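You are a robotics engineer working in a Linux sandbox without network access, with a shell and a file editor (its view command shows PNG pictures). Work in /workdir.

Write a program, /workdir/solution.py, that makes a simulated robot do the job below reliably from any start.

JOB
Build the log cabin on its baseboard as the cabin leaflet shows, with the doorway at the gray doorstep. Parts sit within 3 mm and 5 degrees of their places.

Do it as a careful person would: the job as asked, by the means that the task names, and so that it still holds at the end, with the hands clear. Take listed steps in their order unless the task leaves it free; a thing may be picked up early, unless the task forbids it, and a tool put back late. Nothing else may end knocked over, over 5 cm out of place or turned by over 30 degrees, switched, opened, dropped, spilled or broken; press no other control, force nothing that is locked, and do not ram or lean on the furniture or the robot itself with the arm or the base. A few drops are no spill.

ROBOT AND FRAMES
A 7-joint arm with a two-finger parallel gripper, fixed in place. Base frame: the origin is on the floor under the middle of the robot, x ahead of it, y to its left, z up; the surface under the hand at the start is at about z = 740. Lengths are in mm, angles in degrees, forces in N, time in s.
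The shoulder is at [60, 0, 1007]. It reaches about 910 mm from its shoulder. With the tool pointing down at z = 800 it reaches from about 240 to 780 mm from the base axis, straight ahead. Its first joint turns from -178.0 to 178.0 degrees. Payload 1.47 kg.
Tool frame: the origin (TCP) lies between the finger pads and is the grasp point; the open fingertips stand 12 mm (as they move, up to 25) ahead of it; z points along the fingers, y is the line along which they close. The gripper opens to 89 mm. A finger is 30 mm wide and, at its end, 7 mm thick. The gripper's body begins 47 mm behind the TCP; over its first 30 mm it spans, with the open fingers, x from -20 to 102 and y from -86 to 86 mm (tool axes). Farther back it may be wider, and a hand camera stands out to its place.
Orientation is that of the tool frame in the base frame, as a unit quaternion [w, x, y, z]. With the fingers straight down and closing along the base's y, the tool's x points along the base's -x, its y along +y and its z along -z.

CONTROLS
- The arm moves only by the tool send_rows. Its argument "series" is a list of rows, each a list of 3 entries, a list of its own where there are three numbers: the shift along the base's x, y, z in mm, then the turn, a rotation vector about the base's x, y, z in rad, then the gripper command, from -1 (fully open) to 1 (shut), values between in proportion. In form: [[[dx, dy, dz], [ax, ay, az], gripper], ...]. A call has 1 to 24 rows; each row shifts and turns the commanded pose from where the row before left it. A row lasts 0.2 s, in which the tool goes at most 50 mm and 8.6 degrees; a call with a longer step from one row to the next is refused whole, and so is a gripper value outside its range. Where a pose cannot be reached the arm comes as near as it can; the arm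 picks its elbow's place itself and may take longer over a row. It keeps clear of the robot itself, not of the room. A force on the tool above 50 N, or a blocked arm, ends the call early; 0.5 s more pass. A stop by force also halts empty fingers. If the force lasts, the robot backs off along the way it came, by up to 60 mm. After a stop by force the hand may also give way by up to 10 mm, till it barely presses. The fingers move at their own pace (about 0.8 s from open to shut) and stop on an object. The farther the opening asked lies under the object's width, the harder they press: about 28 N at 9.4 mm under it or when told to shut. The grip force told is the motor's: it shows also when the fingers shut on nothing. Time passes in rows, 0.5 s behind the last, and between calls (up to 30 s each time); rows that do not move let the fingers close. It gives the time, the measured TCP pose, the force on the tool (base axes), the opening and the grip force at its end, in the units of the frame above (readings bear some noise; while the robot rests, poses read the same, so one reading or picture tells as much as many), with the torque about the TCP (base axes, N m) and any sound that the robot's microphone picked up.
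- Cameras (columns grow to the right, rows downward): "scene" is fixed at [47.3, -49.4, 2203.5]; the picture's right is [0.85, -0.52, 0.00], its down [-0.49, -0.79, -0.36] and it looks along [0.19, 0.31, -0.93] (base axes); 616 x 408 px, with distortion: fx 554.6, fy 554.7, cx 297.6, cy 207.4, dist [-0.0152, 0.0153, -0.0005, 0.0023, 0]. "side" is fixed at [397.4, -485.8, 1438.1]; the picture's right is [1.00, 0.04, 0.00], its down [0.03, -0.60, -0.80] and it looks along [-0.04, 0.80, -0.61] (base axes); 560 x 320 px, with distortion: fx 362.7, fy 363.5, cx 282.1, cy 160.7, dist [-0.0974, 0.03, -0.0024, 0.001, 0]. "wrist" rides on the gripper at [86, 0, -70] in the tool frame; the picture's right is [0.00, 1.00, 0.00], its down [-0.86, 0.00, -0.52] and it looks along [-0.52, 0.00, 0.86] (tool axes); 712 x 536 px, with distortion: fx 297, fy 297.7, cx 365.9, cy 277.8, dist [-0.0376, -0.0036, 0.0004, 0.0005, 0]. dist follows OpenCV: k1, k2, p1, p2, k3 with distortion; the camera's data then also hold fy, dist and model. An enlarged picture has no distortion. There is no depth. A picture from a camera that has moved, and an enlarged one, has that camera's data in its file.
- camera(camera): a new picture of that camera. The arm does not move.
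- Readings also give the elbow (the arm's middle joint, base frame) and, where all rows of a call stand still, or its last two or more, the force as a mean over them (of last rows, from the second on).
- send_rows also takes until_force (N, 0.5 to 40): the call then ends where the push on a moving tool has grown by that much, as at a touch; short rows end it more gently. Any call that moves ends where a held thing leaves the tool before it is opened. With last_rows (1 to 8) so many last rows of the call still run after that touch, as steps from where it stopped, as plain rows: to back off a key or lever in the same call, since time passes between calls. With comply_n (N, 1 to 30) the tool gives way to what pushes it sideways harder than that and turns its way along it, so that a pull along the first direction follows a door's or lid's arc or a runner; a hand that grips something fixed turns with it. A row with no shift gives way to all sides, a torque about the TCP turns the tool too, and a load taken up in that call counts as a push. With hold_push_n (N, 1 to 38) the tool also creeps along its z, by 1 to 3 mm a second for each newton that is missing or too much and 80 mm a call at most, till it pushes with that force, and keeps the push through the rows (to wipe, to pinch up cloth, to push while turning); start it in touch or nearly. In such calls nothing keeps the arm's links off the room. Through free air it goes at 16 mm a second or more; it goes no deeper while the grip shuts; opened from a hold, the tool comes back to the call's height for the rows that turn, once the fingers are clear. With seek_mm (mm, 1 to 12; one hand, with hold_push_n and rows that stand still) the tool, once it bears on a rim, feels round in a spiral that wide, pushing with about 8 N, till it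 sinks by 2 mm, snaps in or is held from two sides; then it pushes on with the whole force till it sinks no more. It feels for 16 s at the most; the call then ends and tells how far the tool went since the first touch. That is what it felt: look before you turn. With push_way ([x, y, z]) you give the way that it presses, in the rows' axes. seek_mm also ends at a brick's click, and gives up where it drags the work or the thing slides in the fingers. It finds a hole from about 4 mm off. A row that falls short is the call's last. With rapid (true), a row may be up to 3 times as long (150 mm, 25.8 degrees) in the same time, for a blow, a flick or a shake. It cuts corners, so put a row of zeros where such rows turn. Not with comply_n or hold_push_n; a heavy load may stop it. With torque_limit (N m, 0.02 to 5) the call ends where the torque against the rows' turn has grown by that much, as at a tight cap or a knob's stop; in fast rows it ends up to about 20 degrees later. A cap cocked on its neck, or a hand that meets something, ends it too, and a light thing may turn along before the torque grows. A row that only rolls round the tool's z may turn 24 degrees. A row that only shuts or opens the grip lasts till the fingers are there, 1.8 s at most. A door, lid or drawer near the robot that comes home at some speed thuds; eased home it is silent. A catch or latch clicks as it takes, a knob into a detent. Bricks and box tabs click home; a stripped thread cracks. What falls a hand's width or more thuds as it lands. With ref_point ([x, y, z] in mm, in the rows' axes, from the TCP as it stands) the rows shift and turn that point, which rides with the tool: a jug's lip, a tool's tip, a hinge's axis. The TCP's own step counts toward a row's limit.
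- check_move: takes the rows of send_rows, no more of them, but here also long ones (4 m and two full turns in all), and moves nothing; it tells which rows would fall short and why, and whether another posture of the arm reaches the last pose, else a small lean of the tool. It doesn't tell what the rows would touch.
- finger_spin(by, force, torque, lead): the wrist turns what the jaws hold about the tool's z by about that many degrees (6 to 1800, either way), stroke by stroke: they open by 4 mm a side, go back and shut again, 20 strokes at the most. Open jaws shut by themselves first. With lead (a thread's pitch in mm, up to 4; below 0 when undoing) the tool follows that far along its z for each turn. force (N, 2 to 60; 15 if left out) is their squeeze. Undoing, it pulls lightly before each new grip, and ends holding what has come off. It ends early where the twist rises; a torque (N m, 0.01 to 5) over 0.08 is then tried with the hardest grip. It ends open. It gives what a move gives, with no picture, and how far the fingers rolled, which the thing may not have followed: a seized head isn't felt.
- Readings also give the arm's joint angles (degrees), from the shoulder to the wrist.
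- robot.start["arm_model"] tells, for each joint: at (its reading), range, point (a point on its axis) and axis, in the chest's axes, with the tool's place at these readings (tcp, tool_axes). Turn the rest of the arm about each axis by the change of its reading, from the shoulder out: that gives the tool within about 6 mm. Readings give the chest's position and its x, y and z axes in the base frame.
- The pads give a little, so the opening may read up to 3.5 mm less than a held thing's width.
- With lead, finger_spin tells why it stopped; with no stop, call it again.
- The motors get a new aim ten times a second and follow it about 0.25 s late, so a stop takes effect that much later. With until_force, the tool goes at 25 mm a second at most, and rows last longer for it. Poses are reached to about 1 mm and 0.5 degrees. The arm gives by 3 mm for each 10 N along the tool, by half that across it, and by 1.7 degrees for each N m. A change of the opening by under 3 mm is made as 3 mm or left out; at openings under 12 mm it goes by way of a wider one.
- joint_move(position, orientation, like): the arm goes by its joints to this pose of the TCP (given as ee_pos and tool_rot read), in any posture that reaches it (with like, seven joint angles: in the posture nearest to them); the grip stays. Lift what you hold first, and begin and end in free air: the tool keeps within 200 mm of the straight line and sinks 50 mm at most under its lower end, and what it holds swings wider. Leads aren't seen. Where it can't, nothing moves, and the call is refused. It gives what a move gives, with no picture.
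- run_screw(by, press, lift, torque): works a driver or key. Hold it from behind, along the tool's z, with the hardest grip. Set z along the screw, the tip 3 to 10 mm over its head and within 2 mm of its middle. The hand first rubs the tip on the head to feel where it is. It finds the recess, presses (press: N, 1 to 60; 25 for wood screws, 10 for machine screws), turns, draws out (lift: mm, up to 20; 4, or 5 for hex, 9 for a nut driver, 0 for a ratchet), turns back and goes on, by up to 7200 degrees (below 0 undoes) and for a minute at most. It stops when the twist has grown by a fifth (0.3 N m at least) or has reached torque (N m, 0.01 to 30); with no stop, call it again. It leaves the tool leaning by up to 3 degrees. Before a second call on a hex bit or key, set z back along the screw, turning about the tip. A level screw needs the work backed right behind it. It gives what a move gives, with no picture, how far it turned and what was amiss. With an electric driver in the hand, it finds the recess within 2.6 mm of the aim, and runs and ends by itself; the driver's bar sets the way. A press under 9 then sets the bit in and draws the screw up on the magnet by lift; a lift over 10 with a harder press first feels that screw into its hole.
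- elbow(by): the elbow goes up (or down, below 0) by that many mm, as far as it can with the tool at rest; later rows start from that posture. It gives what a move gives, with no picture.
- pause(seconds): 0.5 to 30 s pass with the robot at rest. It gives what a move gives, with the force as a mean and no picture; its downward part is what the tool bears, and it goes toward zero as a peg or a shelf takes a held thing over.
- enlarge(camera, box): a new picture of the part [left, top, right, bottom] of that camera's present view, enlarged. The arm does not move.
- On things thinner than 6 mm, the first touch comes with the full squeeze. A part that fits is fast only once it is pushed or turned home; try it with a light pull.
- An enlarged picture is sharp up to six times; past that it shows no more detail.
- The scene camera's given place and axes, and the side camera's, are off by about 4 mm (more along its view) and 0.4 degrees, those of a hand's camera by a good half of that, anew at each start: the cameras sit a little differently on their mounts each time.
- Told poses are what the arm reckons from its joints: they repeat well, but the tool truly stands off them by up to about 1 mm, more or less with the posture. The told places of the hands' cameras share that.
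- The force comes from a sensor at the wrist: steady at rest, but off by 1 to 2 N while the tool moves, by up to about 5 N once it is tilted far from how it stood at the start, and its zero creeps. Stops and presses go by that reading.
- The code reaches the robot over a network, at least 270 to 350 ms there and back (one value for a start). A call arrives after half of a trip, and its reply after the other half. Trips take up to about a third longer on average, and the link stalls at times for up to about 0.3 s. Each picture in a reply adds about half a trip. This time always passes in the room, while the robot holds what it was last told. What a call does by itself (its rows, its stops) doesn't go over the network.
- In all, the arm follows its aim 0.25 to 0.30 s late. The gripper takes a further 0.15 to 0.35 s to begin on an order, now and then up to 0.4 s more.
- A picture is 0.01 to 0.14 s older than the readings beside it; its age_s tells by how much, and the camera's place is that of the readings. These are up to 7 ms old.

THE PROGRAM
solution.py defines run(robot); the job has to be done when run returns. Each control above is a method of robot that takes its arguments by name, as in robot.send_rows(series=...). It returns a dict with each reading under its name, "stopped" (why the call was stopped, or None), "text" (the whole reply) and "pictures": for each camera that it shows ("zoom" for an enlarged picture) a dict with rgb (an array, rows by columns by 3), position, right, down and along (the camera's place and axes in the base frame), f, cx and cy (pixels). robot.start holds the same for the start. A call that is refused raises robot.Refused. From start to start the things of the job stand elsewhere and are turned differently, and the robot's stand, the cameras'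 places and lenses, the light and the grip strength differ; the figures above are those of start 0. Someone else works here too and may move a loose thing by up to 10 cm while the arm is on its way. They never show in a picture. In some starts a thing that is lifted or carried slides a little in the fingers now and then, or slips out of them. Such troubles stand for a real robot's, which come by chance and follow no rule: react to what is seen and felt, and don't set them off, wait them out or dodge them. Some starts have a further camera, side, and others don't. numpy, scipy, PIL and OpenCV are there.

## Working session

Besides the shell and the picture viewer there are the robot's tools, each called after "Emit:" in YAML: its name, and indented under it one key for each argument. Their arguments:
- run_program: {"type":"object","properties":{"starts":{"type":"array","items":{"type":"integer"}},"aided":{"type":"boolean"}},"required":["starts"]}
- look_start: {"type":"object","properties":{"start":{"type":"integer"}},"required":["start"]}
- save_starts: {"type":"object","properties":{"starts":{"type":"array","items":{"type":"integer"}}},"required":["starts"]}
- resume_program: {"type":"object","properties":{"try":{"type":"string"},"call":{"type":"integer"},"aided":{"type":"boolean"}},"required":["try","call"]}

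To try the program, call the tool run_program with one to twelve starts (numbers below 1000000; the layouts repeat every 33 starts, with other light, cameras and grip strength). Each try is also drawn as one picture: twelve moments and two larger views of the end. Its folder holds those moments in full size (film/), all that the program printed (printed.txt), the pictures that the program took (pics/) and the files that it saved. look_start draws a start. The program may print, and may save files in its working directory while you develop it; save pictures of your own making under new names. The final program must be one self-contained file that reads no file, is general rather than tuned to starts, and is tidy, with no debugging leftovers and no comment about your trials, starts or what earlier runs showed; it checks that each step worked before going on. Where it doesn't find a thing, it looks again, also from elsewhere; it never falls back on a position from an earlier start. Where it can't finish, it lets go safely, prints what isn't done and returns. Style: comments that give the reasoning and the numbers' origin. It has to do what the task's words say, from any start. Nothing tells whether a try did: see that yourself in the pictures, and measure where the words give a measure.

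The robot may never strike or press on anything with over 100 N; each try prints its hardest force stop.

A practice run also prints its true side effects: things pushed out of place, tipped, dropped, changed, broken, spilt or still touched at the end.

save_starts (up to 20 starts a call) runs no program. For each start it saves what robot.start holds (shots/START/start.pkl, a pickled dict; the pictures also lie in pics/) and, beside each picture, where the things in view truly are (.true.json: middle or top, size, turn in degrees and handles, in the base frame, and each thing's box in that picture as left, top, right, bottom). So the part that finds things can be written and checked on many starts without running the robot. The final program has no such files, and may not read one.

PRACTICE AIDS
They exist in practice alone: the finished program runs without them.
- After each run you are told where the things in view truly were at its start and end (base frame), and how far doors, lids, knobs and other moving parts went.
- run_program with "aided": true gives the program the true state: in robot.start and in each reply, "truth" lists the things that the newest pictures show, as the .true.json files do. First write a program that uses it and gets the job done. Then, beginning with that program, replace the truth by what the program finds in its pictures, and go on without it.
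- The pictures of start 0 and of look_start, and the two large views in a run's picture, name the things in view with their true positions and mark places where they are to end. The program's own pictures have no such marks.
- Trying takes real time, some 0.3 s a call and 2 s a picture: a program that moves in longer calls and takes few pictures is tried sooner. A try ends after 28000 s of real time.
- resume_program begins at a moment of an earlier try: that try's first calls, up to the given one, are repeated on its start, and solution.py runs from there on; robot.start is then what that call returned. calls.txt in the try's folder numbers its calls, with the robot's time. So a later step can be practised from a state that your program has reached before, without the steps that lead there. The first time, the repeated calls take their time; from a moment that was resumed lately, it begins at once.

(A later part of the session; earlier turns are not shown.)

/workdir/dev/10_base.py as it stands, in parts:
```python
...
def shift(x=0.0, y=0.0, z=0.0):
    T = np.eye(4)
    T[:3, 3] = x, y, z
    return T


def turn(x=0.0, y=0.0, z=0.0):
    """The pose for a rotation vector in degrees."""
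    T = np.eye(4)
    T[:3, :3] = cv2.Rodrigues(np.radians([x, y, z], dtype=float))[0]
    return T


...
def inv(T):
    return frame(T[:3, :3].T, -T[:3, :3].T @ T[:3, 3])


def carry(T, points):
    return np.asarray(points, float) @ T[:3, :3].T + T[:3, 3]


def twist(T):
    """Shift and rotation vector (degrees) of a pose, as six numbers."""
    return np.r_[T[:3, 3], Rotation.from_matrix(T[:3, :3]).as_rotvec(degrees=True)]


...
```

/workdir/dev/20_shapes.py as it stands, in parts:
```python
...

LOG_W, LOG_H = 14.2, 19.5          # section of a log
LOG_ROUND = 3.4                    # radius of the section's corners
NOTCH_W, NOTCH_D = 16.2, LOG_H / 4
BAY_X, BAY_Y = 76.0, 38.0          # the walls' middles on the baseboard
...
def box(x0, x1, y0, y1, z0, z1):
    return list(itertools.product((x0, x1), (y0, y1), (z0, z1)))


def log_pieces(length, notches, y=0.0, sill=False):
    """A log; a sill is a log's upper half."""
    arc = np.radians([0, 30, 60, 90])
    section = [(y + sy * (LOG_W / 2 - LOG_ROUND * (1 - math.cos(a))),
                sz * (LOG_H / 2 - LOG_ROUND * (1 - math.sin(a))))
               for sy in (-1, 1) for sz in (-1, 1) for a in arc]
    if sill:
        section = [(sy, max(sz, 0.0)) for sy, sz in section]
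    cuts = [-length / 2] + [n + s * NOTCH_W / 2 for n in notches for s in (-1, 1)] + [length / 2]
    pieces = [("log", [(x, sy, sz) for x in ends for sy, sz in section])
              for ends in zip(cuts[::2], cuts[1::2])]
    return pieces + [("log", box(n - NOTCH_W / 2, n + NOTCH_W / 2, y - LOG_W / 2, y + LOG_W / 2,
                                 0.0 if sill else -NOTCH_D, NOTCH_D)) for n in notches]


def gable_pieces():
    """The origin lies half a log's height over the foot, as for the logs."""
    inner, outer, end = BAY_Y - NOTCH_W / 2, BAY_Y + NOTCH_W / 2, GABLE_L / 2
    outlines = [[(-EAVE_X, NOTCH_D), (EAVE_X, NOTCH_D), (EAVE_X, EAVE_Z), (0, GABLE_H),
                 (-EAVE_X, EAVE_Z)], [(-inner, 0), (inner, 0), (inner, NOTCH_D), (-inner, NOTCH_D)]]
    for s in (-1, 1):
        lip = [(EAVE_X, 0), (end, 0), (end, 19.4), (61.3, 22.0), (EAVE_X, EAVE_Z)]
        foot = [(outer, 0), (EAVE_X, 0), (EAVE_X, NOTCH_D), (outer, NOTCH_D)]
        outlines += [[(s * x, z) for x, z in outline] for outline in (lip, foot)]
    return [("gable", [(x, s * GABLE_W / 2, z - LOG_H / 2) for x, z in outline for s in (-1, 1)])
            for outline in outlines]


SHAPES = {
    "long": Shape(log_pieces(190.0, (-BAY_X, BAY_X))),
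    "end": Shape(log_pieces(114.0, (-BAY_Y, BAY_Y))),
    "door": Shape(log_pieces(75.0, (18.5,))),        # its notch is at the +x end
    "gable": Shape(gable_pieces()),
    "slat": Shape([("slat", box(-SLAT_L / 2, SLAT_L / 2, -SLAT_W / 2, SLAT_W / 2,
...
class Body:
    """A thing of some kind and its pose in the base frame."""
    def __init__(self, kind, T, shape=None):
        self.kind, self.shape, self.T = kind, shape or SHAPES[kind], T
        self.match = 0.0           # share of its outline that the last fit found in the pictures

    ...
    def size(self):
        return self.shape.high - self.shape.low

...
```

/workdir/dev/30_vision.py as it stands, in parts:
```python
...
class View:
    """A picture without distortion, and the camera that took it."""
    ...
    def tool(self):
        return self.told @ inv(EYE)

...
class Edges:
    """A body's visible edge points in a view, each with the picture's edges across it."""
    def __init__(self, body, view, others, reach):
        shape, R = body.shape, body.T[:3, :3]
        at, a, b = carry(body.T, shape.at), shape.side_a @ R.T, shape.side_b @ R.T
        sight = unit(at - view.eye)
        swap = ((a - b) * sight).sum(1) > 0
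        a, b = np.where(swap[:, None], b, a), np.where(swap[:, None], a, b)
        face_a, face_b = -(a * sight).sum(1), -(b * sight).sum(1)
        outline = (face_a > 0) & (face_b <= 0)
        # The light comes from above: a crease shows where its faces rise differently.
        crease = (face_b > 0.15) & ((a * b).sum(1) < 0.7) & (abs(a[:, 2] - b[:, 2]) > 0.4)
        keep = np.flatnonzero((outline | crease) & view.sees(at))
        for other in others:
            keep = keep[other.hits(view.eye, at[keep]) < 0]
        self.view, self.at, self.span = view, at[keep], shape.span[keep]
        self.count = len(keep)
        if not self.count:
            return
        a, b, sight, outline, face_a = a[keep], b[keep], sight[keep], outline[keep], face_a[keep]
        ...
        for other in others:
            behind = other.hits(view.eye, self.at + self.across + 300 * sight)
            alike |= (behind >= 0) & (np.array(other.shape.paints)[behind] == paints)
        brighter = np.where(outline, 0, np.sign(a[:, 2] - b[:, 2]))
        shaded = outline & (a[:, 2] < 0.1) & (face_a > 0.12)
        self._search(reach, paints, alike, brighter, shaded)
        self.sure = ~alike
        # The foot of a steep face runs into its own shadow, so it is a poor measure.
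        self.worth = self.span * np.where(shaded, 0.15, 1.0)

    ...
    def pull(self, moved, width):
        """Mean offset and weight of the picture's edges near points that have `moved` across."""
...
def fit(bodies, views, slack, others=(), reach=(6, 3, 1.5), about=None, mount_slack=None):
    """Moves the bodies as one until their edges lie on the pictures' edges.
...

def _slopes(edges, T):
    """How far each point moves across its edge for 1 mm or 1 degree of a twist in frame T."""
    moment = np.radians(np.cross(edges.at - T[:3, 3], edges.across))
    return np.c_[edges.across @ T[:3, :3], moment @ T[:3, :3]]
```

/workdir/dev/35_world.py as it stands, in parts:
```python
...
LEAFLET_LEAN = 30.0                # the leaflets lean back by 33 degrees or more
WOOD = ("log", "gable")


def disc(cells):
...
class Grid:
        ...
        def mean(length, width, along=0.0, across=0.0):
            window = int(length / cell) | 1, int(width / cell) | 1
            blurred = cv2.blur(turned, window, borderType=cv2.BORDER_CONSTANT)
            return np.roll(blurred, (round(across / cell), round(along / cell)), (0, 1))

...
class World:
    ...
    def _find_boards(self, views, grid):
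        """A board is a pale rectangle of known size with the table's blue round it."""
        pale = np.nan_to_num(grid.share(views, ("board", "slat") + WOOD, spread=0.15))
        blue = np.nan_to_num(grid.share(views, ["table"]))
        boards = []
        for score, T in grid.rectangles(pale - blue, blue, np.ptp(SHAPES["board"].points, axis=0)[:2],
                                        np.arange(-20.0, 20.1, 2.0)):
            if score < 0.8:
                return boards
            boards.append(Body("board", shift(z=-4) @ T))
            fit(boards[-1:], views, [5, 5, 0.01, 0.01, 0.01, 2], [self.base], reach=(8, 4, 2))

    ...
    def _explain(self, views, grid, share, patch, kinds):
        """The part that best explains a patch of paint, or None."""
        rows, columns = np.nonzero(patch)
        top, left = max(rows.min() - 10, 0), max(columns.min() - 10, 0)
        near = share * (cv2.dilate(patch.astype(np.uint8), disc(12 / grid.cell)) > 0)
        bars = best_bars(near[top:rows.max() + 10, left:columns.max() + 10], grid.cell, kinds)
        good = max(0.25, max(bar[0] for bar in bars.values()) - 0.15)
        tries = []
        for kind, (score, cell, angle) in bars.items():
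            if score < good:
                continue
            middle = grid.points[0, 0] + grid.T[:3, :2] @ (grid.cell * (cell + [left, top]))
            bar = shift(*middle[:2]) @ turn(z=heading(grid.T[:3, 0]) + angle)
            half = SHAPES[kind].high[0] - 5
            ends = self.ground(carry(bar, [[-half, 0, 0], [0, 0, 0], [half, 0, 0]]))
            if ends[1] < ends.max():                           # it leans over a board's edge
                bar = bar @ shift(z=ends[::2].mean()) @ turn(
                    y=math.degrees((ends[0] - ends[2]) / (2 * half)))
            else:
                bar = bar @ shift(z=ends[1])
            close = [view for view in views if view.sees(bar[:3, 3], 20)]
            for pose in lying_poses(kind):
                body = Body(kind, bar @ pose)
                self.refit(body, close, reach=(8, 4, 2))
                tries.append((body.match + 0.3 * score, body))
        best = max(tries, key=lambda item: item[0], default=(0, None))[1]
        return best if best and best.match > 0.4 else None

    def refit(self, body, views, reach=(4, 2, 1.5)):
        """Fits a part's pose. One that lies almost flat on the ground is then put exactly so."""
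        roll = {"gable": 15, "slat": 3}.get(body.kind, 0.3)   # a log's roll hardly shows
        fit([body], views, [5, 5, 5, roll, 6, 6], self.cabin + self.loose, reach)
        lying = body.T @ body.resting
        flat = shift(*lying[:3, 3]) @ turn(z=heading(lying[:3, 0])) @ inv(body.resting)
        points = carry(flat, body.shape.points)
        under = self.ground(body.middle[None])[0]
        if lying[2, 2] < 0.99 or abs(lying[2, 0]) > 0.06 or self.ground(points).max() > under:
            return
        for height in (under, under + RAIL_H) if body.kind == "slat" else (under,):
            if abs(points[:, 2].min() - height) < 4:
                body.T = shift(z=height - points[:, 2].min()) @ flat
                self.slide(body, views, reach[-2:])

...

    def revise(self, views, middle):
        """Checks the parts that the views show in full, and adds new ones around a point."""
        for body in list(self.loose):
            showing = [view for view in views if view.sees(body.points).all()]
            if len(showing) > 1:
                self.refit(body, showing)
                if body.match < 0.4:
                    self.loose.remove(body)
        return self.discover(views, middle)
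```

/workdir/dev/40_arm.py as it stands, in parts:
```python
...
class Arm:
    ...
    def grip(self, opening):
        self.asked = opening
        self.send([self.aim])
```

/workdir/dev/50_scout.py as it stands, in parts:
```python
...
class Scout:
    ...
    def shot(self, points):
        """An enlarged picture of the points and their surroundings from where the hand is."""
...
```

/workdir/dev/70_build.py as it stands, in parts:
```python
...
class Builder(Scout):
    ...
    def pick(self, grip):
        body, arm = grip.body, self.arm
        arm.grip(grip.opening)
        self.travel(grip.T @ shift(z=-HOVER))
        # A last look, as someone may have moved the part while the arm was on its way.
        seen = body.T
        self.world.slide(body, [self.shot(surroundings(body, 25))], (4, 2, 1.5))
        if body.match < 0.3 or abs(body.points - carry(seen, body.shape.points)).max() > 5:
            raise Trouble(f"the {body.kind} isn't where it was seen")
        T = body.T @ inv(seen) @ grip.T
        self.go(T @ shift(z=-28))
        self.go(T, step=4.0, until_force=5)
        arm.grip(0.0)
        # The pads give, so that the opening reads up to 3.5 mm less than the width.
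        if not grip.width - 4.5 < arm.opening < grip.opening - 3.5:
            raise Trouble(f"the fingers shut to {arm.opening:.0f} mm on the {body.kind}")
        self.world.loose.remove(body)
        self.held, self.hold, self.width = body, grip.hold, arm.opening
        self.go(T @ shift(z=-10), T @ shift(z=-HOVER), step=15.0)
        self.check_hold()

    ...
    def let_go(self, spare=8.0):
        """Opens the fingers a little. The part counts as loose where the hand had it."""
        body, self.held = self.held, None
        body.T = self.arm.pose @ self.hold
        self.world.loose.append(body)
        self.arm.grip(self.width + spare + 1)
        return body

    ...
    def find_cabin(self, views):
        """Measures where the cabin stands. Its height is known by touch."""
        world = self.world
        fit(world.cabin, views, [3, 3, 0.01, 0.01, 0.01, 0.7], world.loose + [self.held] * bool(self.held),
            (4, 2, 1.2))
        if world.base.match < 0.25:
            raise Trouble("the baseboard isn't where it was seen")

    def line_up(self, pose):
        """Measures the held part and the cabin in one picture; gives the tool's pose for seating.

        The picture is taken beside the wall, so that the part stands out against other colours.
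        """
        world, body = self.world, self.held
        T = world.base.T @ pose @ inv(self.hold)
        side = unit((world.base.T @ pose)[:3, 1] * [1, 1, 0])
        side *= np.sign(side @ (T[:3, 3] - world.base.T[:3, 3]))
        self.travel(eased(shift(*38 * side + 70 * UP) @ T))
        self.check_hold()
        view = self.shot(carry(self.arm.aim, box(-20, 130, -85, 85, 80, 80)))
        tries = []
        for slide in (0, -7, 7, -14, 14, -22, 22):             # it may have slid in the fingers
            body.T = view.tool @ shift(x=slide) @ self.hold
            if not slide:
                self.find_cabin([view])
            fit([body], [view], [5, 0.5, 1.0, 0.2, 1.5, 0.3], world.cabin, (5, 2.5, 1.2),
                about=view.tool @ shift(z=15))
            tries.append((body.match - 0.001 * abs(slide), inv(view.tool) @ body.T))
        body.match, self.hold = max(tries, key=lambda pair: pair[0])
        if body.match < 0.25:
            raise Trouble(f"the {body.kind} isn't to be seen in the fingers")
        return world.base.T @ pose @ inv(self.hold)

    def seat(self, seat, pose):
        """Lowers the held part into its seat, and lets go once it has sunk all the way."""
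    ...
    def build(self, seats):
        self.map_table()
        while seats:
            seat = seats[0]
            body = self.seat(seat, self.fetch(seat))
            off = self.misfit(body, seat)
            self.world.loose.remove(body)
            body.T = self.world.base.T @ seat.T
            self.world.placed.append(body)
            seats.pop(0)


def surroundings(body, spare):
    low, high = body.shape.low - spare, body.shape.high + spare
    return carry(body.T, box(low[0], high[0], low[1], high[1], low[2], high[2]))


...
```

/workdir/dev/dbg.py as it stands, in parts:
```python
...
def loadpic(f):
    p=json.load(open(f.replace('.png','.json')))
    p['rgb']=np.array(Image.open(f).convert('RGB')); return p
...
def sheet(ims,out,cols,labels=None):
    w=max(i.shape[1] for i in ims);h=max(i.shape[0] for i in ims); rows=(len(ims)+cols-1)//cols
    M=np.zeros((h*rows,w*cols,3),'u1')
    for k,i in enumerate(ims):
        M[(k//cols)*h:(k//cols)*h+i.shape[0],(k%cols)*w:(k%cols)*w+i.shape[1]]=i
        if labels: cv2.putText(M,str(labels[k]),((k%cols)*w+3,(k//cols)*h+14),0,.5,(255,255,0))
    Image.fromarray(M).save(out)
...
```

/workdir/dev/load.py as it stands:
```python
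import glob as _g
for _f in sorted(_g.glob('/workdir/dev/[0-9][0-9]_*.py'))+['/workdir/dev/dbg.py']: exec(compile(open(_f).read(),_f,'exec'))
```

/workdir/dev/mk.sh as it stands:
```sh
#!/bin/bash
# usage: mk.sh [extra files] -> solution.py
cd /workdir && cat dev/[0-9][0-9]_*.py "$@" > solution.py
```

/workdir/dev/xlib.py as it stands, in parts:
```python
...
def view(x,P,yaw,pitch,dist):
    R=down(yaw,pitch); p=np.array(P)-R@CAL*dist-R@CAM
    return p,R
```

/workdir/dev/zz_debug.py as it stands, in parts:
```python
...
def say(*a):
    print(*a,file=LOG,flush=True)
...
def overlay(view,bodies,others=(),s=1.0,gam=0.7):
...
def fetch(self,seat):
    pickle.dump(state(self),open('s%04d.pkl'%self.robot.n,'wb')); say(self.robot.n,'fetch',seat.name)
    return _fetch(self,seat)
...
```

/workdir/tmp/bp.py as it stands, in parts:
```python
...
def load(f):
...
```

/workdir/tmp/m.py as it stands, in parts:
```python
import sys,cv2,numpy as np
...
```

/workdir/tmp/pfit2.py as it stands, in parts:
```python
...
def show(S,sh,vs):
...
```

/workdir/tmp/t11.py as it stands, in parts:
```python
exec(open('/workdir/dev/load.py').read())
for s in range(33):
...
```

```bash
cd /workdir; R=runs/015_start0; ls $R/pics | tr '\n' ' '; sed -n 130,150p $R/calls.txt; python3 tmp/m.py 3 0.9 $R/o0135.jpg $R/o0165.jpg $R/o0193.jpg $R/o0205.jpg $R/o0173.jpg $R/o0176.jpg
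```

```text
083_zoom.json 083_zoom.png 086_zoom.json 086_zoom.png 091_zoom.json 091_zoom.png 100_zoom.json 100_zoom.png 110_zoom.json 110_zoom.png 113_zoom.json 113_zoom.png 117_zoom.json 117_zoom.png 120_zoom.json 120_zoom.png 125_zoom.json 125_zoom.png 133_zoom.json 133_zoom.png 143_zoom.json 143_zoom.png 147_zoom.json 147_zoom.png 150_zoom.json 150_zoom.png 153_zoom.json 153_zoom.png 159_zoom.json 159_zoom.png 167_zoom.json 167_zoom.png 176_zoom.json 176_zoom.png 180_zoom.json 180_zoom.png 183_zoom.json 183_zoom.png 187_zoom.json 187_zoom.png 192_zoom.json 192_zoom.png 201_zoom.json 201_zoom.png 210_zoom.json 210_zoom.png 213_zoom.json 213_zoom.png 216_zoom.json 216_zoom.png 219_zoom.json 219_zoom.png 224_zoom.json 224_zoom.png 232_zoom.json 232_zoom.png 238_zoom.json 238_zoom.png 245_zoom.json 245_zoom.png 130 224.6 s send_rows
131 226.3 s send_rows
132 228.4 s send_rows
133 231.6 s send_rows
134 232.9 s pause
135 233.2 s enlarge
136 235.6 s send_rows
137 239.3 s send_rows
138 240.8 s send_rows
139 242.3 s send_rows
140 243.9 s send_rows
141 247.0 s send_rows
142 248.3 s pause
143 248.6 s enlarge
144 251.2 s send_rows
145 252.5 s pause
146 252.8 s enlarge
147 256.2 s send_rows
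148 257.5 s pause
149 257.8 s enlarge
150 260.3 s send_rows
```

View /workdir/tmp/a.png

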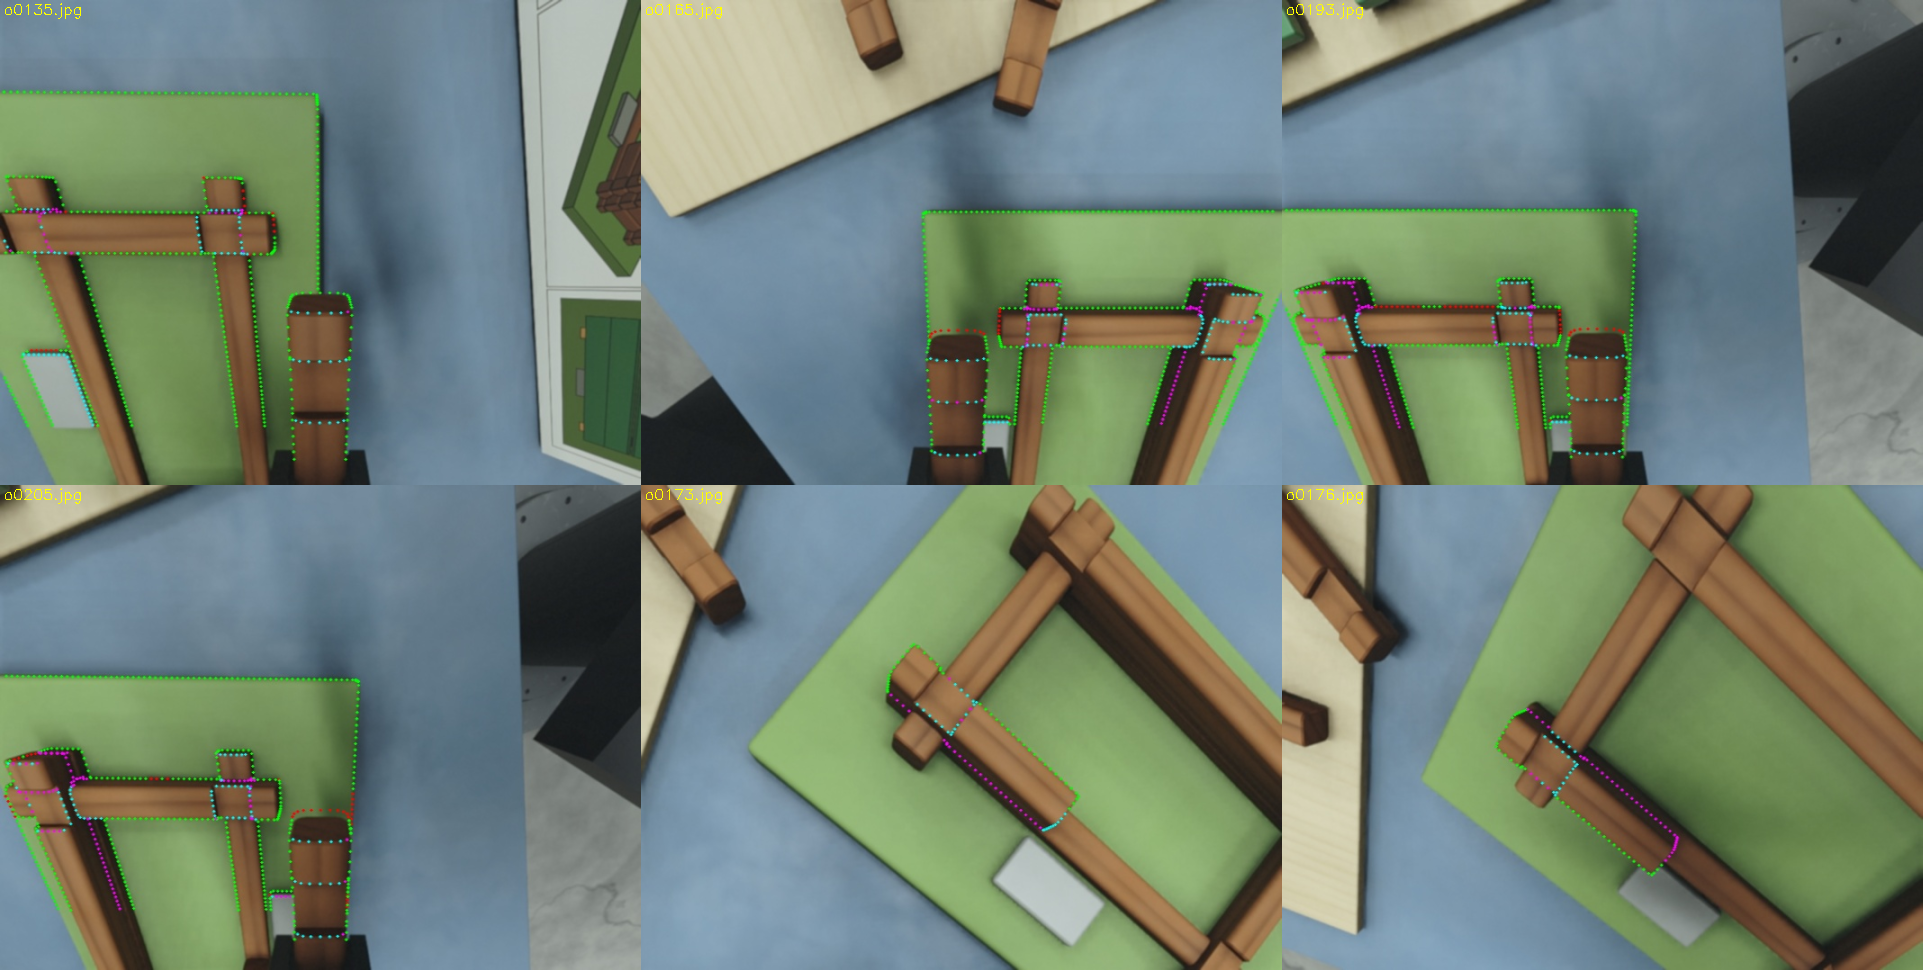

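```bash
cd /workdir; R=runs/015_start0/pics; python3 - <<'E'
from PIL import Image
import numpy as np, cv2
R='/workdir/runs/015_start0/pics/'
def L(n): return (255*(np.array(Image.open(R+n+'_zoom.png').convert('RGB'))/255)**.6).astype('u1')
a=cv2.resize(L('232')[340:530,290:420],None,fx=5,fy=5,interpolation=cv2.INTER_CUBIC)
b=cv2.resize(L('167')[310:500,290:420],None,fx=5,fy=5,interpolation=cv2.INTER_CUBIC)
c=np.zeros((950,600,3),'u1')
for k,n in enumerate(('153','159')):
    i=L(n); s=min(600/i.shape[1],470/i.shape[0]); i=cv2.resize(i,None,fx=s,fy=s); c[k*475:k*475+i.shape[0],:i.shape[1]]=i
Image.fromarray(np.hstack([a,b,c])).save('/workdir/tmp/a.png')
E
```

```text
(no output)
```

View /workdir/tmp/a.png

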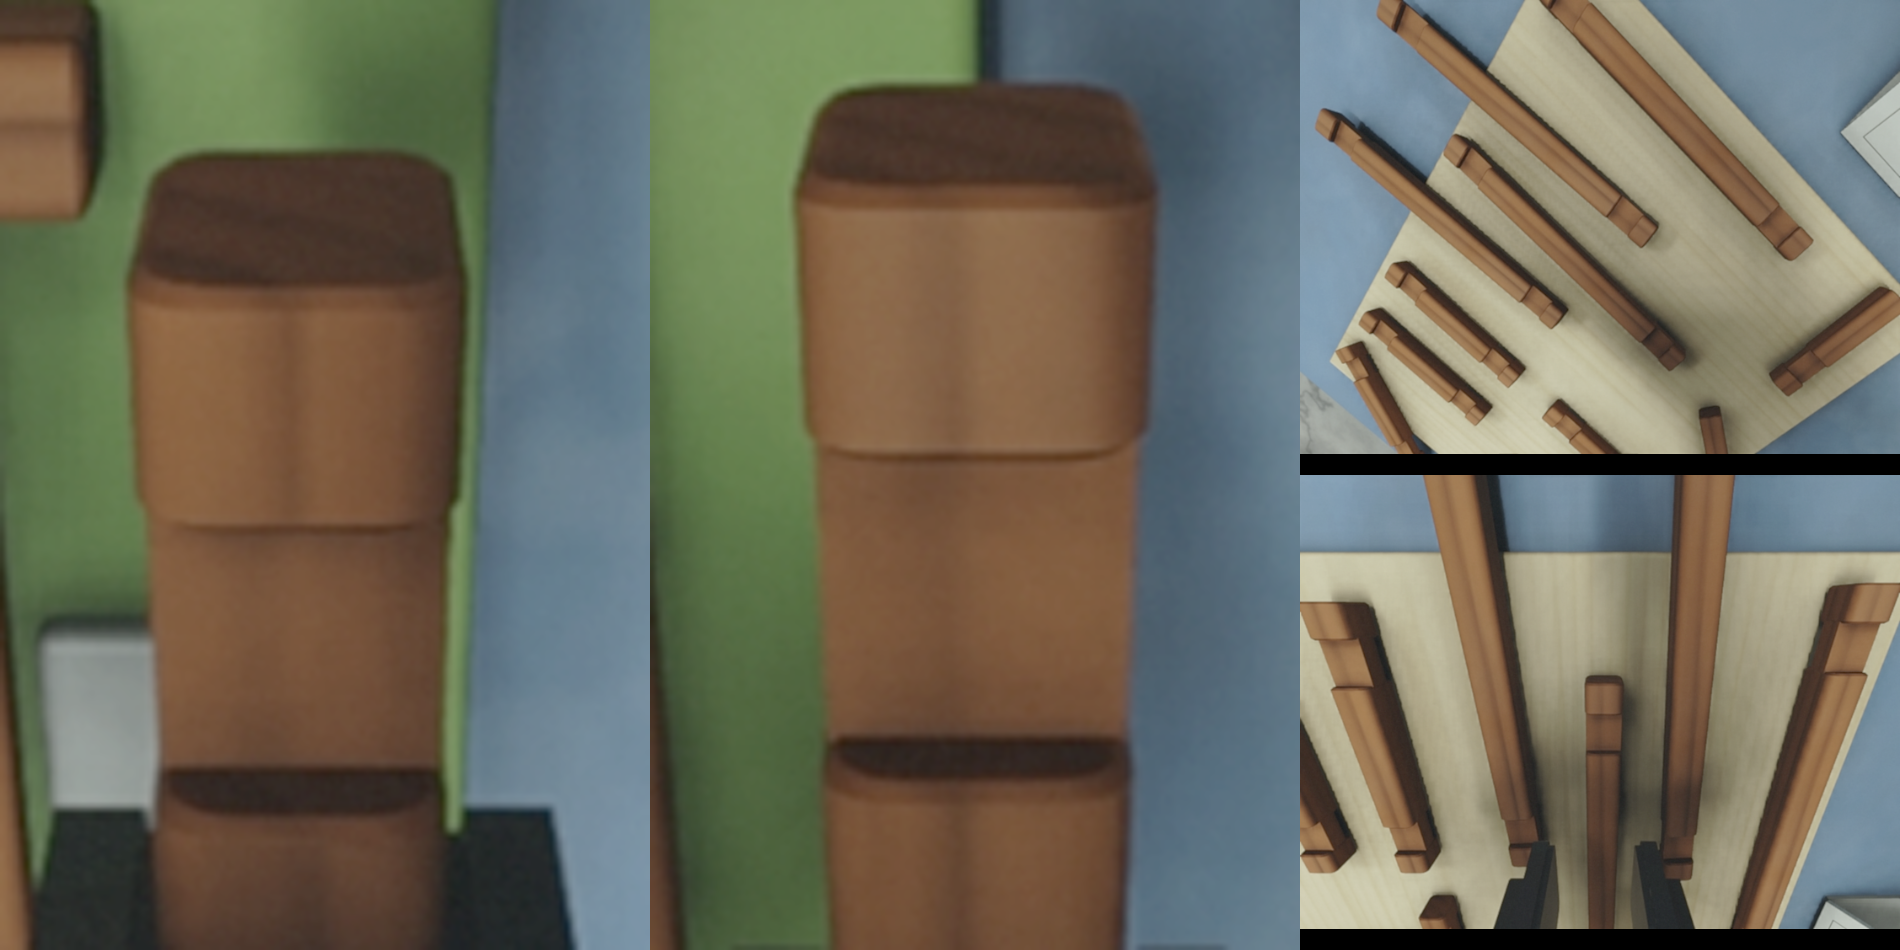

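```bash
cd /workdir; python3 - <<'E'
s=open('dev/20_shapes.py').read()
old=s[s.index("def log_pieces("):s.index("def gable_pieces")]
new='''def log_section(inset=0.0):
    arc = np.radians([0, 30, 60, 90])
    return [(sy * (LOG_W / 2 - LOG_ROUND + (LOG_ROUND - inset) * math.cos(a)),
             sz * (LOG_H / 2 - LOG_ROUND + (LOG_ROUND - inset) * math.sin(a)))
            for sy in (-1, 1) for sz in (-1, 1) for a in arc]


def log_pieces(length, notches, y=0.0, sill=False):
    """A log; a sill is a log's upper half."""
    floor = 0.0 if sill else -LOG_H
    cuts = [-length / 2] + [n + s * NOTCH_W / 2 for n in notches for s in (-1, 1)] + [length / 2]
    pieces = [[(x, y + sy, max(sz, floor))
               for x, inset in ((a, CHAMFER), (a + CHAMFER, 0), (b - CHAMFER, 0), (b, CHAMFER))
               for sy, sz in log_section(inset)] for a, b in zip(cuts[::2], cuts[1::2])]
    pieces += [box(n - NOTCH_W / 2 - CHAMFER, n + NOTCH_W / 2 + CHAMFER, y - LOG_W / 2, y + LOG_W / 2,
                   max(-NOTCH_D, floor), NOTCH_D) for n in notches]
    return [("log", corners) for corners in pieces]


'''
s=s.replace(old,new)
s=s.replace("NOTCH_W, NOTCH_D = 16.2, LOG_H / 4","CHAMFER = 0.8                      # on the ends and on the notches' shoulders\nNOTCH_W, NOTCH_D = 15.8, LOG_H / 4")
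s=s.replace("        self.match = 0.0 ","        self.aloft = False         # in the hand it casts no shadow on its own outline\n        self.match = 0.0 ")
open('dev/20_shapes.py','w').write(s)
s=open('dev/30_vision.py').read()
s=s.replace("((a * b).sum(1) < 0.7)","((a * b).sum(1) < 0.75)")
s=s.replace("np.where(shaded, 0.15, 1.0)","np.where(shaded, 1.0 if body.aloft else 0.15, 1.0)")
open('dev/30_vision.py','w').write(s)
E
cat > tmp/t13.py <<'E'
exec(open('/workdir/dev/load.py').read())
import sys
R='runs/015_start0/'; S=pickle.load(open(R+'s0060.pkl','rb'))
ims=[]
for n,kind,x in (('100','end',0),('133','end',0),('167','long',-33),('201','door',13),('232','door',13),('245','door',13)):
    v=View(loadpic(R+'pics/%s_zoom.png'%n),14.4,S['mount'],S['cast'])
    hold=shift(x,0,17.7)@turn(x=180); out=[]
    for sl in ([5,.5,.3,.2,.2,.3],[5,.5,3,.2,4,.3]):
        b=Body(kind,v.tool@hold); b.aloft=True
        t0=time.time(); fit([b],[v],sl,[],(5,2.5,1.2),about=v.tool@shift(z=15)); t0=time.time()-t0
        out+=[twist(shift(z=-15)@inv(v.tool)@b.T@inv(hold)@shift(z=15)),round(b.match,2)]
        if len(out)==2:
            im=overlay(v,[b],s=3); ims.append(im[900:1600,870:1270])
            e=Edges(b,v,[b],1.2); g,w=e.pull(np.zeros(e.count),0.3); L=carry(inv(b.T),e.at); ac=e.across@b.T[:3,:3]
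            side=abs(ac[:,1])>.9; print('  width res %.2f'%np.average((g*np.sign(ac[:,1])*np.sign(L[:,1]))[side],weights=w[side]),[(xx,round(np.average((g*np.sign(ac[:,0]))[m],weights=w[m]+1e-6),2),round(w[m].mean(),1)) for xx in sorted(set(zip((b.size[0]/2-L[~side,0]).round(1),L[~side,2].round()))) for m in [~side&(abs(L[:,1])<3.6)&((b.size[0]/2-L[:,0]).round(1)==xx[0])&(L[:,2].round()==xx[1])] if m.any()].__repr__().replace('np.float64',''))
    print(kind,*out,'%.2f'%t0)
sheet(ims[1:],'tmp/a.png',5)
print({k:(len(s.at),[len(p) for p in s.planes]) for k,s in SHAPES.items()})
E
python3 tmp/t13.py
```

```text
  width res 0.10 [(((0.0), (-9.0)), (-0.06), (0.8)), (((-0.0), (9.0)), (0.0), (0.8)), (((11.1), (9.0)), (0.07), (0.5)), (((26.9), (9.0)), (-0.04), (0.6))]
end [ 0.67  0.47 -0.15  0.    0.03  0.02] 0.66 [ 0.86  0.48 -0.86  0.01 -0.22  0.04] 0.66 0.01
  width res 0.11 [(((0.0), (-9.0)), (-0.01), (0.9)), (((-0.0), (9.0)), (-0.01), (0.8)), (((11.1), (9.0)), (0.02), (0.6)), (((26.9), (9.0)), (-0.03), (0.6))]
end [ 0.29  0.43 -0.2   0.    0.07  0.09] 0.69 [ 0.51  0.44 -0.76  0.    0.03  0.09] 0.68 0.01
  width res 0.11 [(((0.0), (-9.0)), (-0.07), (0.8)), (((0.0), (9.0)), (-0.02), (0.8)), (((11.1), (9.0)), (0.17), (0.6)), (((26.9), (9.0)), (0.01), (0.7))]
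long [-0.6   0.47 -0.14  0.01  0.03  0.09] 0.69 [-0.46  0.5  -0.73  0.01 -0.17  0.07] 0.68 0.01
  width res 0.17 [(((0.0), (-9.0)), (0.07), (0.8)), (((0.0), (9.0)), (-0.03), (0.7)), (((11.1), (9.0)), (0.02), (0.5)), (((26.9), (9.0)), (-0.19), (0.6))]
door [-0.56  0.41 -0.36  0.    0.13  0.07] 0.65 [-0.05  0.43 -1.27  0.    0.45  0.05] 0.66 0.01
  width res 0.08 [(((-0.0), (-9.0)), (-0.06), (0.8)), (((-0.0), (9.0)), (-0.05), (0.8)), (((11.1), (9.0)), (0.05), (0.6)), (((26.9), (9.0)), (0.02), (0.6))]
door [ 0.83  0.42 -0.07 -0.    0.04  0.03] 0.7 [ 0.9   0.42 -0.14 -0.01  0.2   0.03] 0.7 0.01
  width res 0.12 [(((-0.0), (-9.0)), (-0.01), (0.9)), (((-0.0), (9.0)), (-0.05), (0.8)), (((11.1), (9.0)), (0.03), (0.6)), (((26.9), (9.0)), (0.03), (0.6))]
door [ 0.86  0.49 -0.12  0.    0.06  0.01] 0.66 [ 1.02  0.48 -0.35 -0.    0.24  0.03] 0.67 0.01
{'long': (1432, [50, 50, 50, 6, 6]), 'end': (936, [50, 50, 50, 6, 6]), 'door': (660, [50, 50, 6]), 'gable': (346, [7, 6, 7, 6, 7, 6]), 'slat': (380, [6]), 'board': (992, [6]), 'base': (2900, [10, 6, 30, 30, 30, 6, 6, 30, 30, 30, 6, 6])}
```

View /workdir/tmp/a.png

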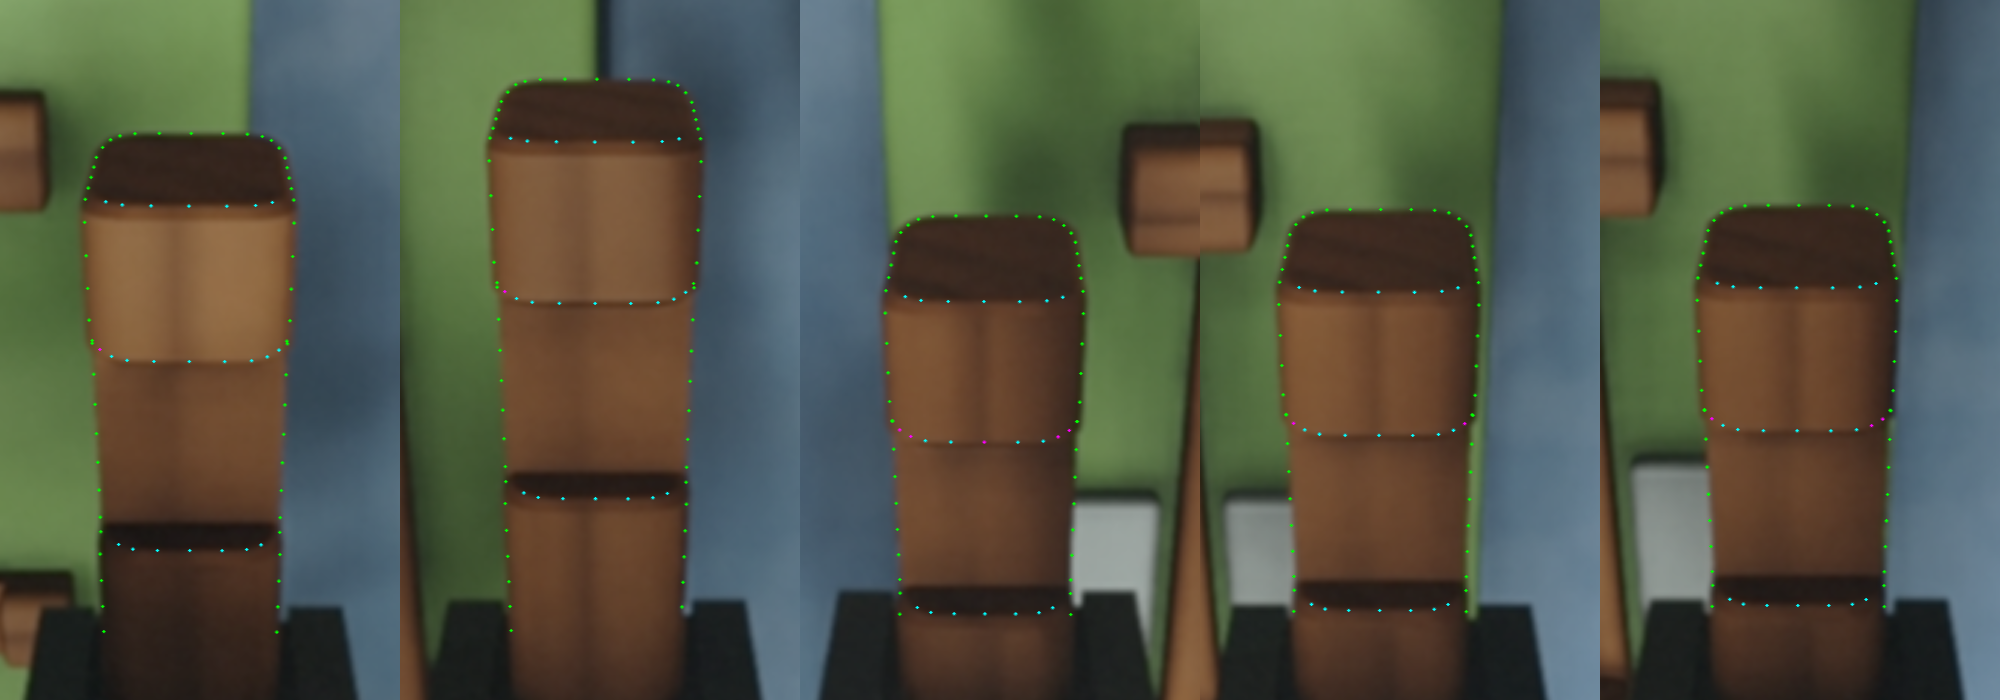

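```bash
cd /workdir; python3 - <<'E'
s=open('dev/20_shapes.py').read()
s=s.replace("LOG_W, LOG_H = 14.2, 19.5","LOG_W, LOG_H = 14.4, 19.5")
open('dev/20_shapes.py','w').write(s)
s=open('dev/30_vision.py').read()
s=s.replace('''def _slopes(''','''def fit_along(body, views, slack, others, about):
    """Fits a part that may have slid far along itself, which its long edges wouldn't show."""
    start, tries = body.T, []
    for slide in (0, -7, 7, -14, 14, -21, 21, -28, 28):
        body.T = start @ shift(x=slide)
        fit([body], views, slack, others, (5, 2.5, 1.2), about)
        tries.append((body.match - 0.001 * abs(slide), body.T))
    body.match, body.T = max(tries, key=lambda pair: pair[0])


def _slopes(''')
open('dev/30_vision.py','w').write(s)
s=open('dev/35_world.py').read()
old=s[s.index("                self.slide(body, views"):s.index("    def revise")]
new='''                fit([body], views, SLIDING, self.cabin + self.loose, reach[-2:], shift(*body.middle))

'''
s=s.replace(old,new).replace('WOOD = ("log", "gable")\n','WOOD = ("log", "gable")\nSLIDING = [4, 4, 0.01, 0.01, 0.01, 3]      # the slack of a thing that only slides on the ground\n')
s=s.replace("[5, 5, 0.01, 0.01, 0.01, 2], [self.base]","SLIDING, [self.base]")
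open('dev/35_world.py','w').write(s)
s=open('dev/70_build.py').read()
s=s.replace('''        self.world.slide(body, [self.shot(surroundings(body, 25))], (4, 2, 1.5))
''','''        fit_along(body, [self.shot(surroundings(body, 30))], SLIDING,
                  self.world.cabin + self.world.loose, shift(*body.middle))
''')
old=s[s.index("        tries = []\n        for slide"):s.index("        if body.match < 0.25:")]
new='''        body.T = view.tool @ self.hold
        self.find_cabin([view])
        # The pads leave the part free only to slide and swivel between them.
        fit_along(body, [view], [5, 0.5, 1.0, 0.2, 1.5, 0.3], world.cabin, view.tool @ shift(z=15))
        self.hold = inv(view.tool) @ body.T
'''
s=s.replace(old,new)
s=s.replace("        self.held, self.hold, self.width = body, grip.hold, arm.opening\n","        self.held, self.hold, self.width, body.aloft = body, grip.hold, arm.opening, True\n")
s=s.replace("        body.T = self.arm.pose @ self.hold\n        self.world.loose","        body.T, body.aloft = self.arm.pose @ self.hold, False\n        self.world.loose")
s=s.replace("""            body = self.seat(seat, self.fetch(seat))
""","""            try:
                body = self.seat(seat, self.fetch(seat))
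            except Trouble as trouble:
                say('TROUBLE', trouble)
                if self.held or 'where it was seen' not in str(trouble):
                    raise
                continue
""")
open('dev/70_build.py','w').write(s)
E
dev/mk.sh dev/zz_debug.py
```

```text
(no output)
```

Emit:
run_program:
  starts: [0,4]

```text
start 0: the program ran to its end; ended at 840 s after 466 calls; force stops 0; side effects: cabin long is still touched; picture: runs/016_start0/film.png
truly, at the start (base frame, mm): cabin baseboard middle [309.0, 384.0, 755.0], turned -64.0 degrees; end wall log middle [-76.0, 570.0, 759.0], turned -72.0 degrees; end wall log middle [45.0, 472.0, 759.0], turned -45.0 degrees; doorway log middle [189.0, 540.0, 759.0], turned 102.0 degrees; doorway log middle [247.0, 622.0, 759.0], turned 45.0 degrees; long wall log middle [11.0, 704.0, 759.0], turned -42.0 degrees; end wall log middle [-27.0, 607.0, 759.0], turned -45.0 degrees; end wall log middle [76.0, 503.0, 759.0], turned -45.0 degrees; doorway log middle [580.0, 30.0, 759.0], turned 86.0 degrees; doorway log middle [672.0, 129.0, 759.0], turned 95.0 degrees; long wall log middle [92.0, 679.0, 759.0], turned -45.0 degrees; end wall log middle [5.0, 639.0, 759.0], turned -45.0 degrees; end wall log middle [108.0, 535.0, 759.0], turned -45.0 degrees; long wall log middle [70.0, 750.0, 759.0], turned -42.0 degrees; long wall log middle [156.0, 742.0, 759.0], turned -45.0 degrees; cabin gable middle [568.0, 265.0, 775.0], turned -48.0 degrees
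truly, at the end (base frame, mm): cabin baseboard middle [309.0, 384.0, 755.0], turned -64.0 degrees; end wall log middle [350.0, 320.0, 790.0], turned -154.0 degrees; end wall log middle [282.0, 456.0, 771.0], turned -154.0 degrees; doorway log middle [307.0, 320.0, 780.0], turned 116.0 degrees; doorway log middle [307.0, 320.0, 800.0], turned 115.0 degrees; long wall log middle [350.0, 404.0, 800.0], turned -64.0 degrees; end wall log middle [282.0, 455.0, 810.0], turned -154.0 degrees; end wall log middle [349.0, 320.0, 771.0], turned -154.0 degrees; doorway log middle [257.0, 422.0, 780.0], turned -64.0 degrees; doorway log middle [257.0, 422.0, 800.0], turned -63.0 degrees; long wall log middle [350.0, 404.0, 780.0], turned -64.0 degrees; end wall log middle [348.0, 319.0, 810.0], turned -154.0 degrees; end wall log middle [283.0, 455.0, 790.0], turned -153.0 degrees; long wall log middle [247.0, 353.0, 885.0], turned 116.0 degrees; long wall log middle [349.0, 403.0, 819.0], turned 116.0 degrees; cabin gable middle [568.0, 265.0, 775.0], turned -48.0 degrees
line 1446, in build
    body = self.seat(seat, self.fetch(seat))
  File "solution.py", line 1500, in g
    r=f(self,*a,**k); after(self,r,*a,**k); return r
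  File "solution.py", line 1390, in seat
    T = self.line_up(pose)
  File "solution.py", line 1529, in line_up
    try: return _line_up(self,*a)
                ~~~~~~~~^^^^^^^^^
  File "solution.py", line 1379, in line_up
    self.find_cabin([view])
    ~~~~~~~~~~~~~~~^^^^^^^^
  File "solution.py", line 1364, in find_cabin
    raise Trouble("the baseboard isn't where it was seen")
<run_path>.Trouble: the baseboard isn't where it was seen

start 4: the program ran to its end; ended at 224 s after 127 calls; force stops 0; side effects: none; picture: runs/016_start4/film.png
truly, at the start (base frame, mm): cabin baseboard middle [473.0, -29.0, 755.0], turned -89.0 degrees; end wall log middle [309.0, 331.0, 759.0], turned -88.0 degrees; end wall log middle [314.0, 185.0, 759.0], turned -88.0 degrees; doorway log middle [465.0, 153.0, 759.0], turned 2.0 degrees; doorway log middle [565.0, 156.0, 759.0], turned 2.0 degrees; long wall log middle [447.0, 379.0, 759.0], turned -87.0 degrees; end wall log middle [354.0, 332.0, 759.0], turned -88.0 degrees; end wall log middle [346.0, 188.0, 759.0], turned 94.0 degrees; doorway log middle [391.0, -458.0, 759.0], turned -130.0 degrees; doorway log middle [525.0, -457.0, 759.0], turned -134.0 degrees; long wall log middle [490.0, 304.0, 759.0], turned -88.0 degrees; end wall log middle [414.0, 370.0, 759.0], turned -83.0 degrees; end wall log middle [404.0, 188.0, 759.0], turned -88.0 degrees; long wall log middle [535.0, 305.0, 759.0], turned -88.0 degrees; long wall log middle [580.0, 307.0, 759.0], turned -88.0 degrees; cabin gable middle [551.0, -278.0, 775.0], turned -93.0 degrees
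truly, at the end (base frame, mm): cabin baseboard middle [473.0, -29.0, 755.0], turned -89.0 degrees; end wall log middle [309.0, 331.0, 759.0], turned -88.0 degrees; end wall log middle [479.0, 47.0, 771.0], turned -179.0 degrees; doorway log middle [465.0, 153.0, 759.0], turned 2.0 degrees; doorway log middle [565.0, 156.0, 759.0], turned 2.0 degrees; long wall log middle [447.0, 379.0, 759.0], turned -87.0 degrees; end wall log middle [354.0, 332.0, 759.0], turned -88.0 degrees; end wall log middle [481.0, -104.0, 771.0], turned 1.0 degrees; doorway log middle [391.0, -458.0, 759.0], turned -130.0 degrees; doorway log middle [525.0, -457.0, 759.0], turned -134.0 degrees; long wall log middle [506.0, 268.0, 759.0], turned -88.0 degrees; end wall log middle [414.0, 370.0, 759.0], turned -83.0 degrees; end wall log middle [404.0, 188.0, 759.0], turned -88.0 degrees; long wall log middle [535.0, 305.0, 759.0], turned -88.0 degrees; long wall log middle [580.0, 307.0, 759.0], turned -88.0 degrees; cabin gable middle [551.0, -278.0, 775.0], turned -93.0 degrees
^^
  File "solution.py", line 1545, in fetch
    return _fetch(self,seat)
  File "solution.py", line 1432, in fetch
    self.pick(grip)
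    ~~~~~~~~~^^^^^^
  File "solution.py", line 1500, in g
    r=f(self,*a,**k); after(self,r,*a,**k); return r
  File "solution.py", line 1313, in pick
    self.go(T, step=4.0, until_force=5)
    ~~~~~~~^^^^^^^^^^^^^^^^^^^^^^^^^^^^
  File "solution.py", line 1046, in go
    raise Trouble(stop)
<run_path>.Trouble: stopped in row 6: the force on the tool changed by as much as was asked; the commanded pose now lies on the row's line, as far along as the tool got
```

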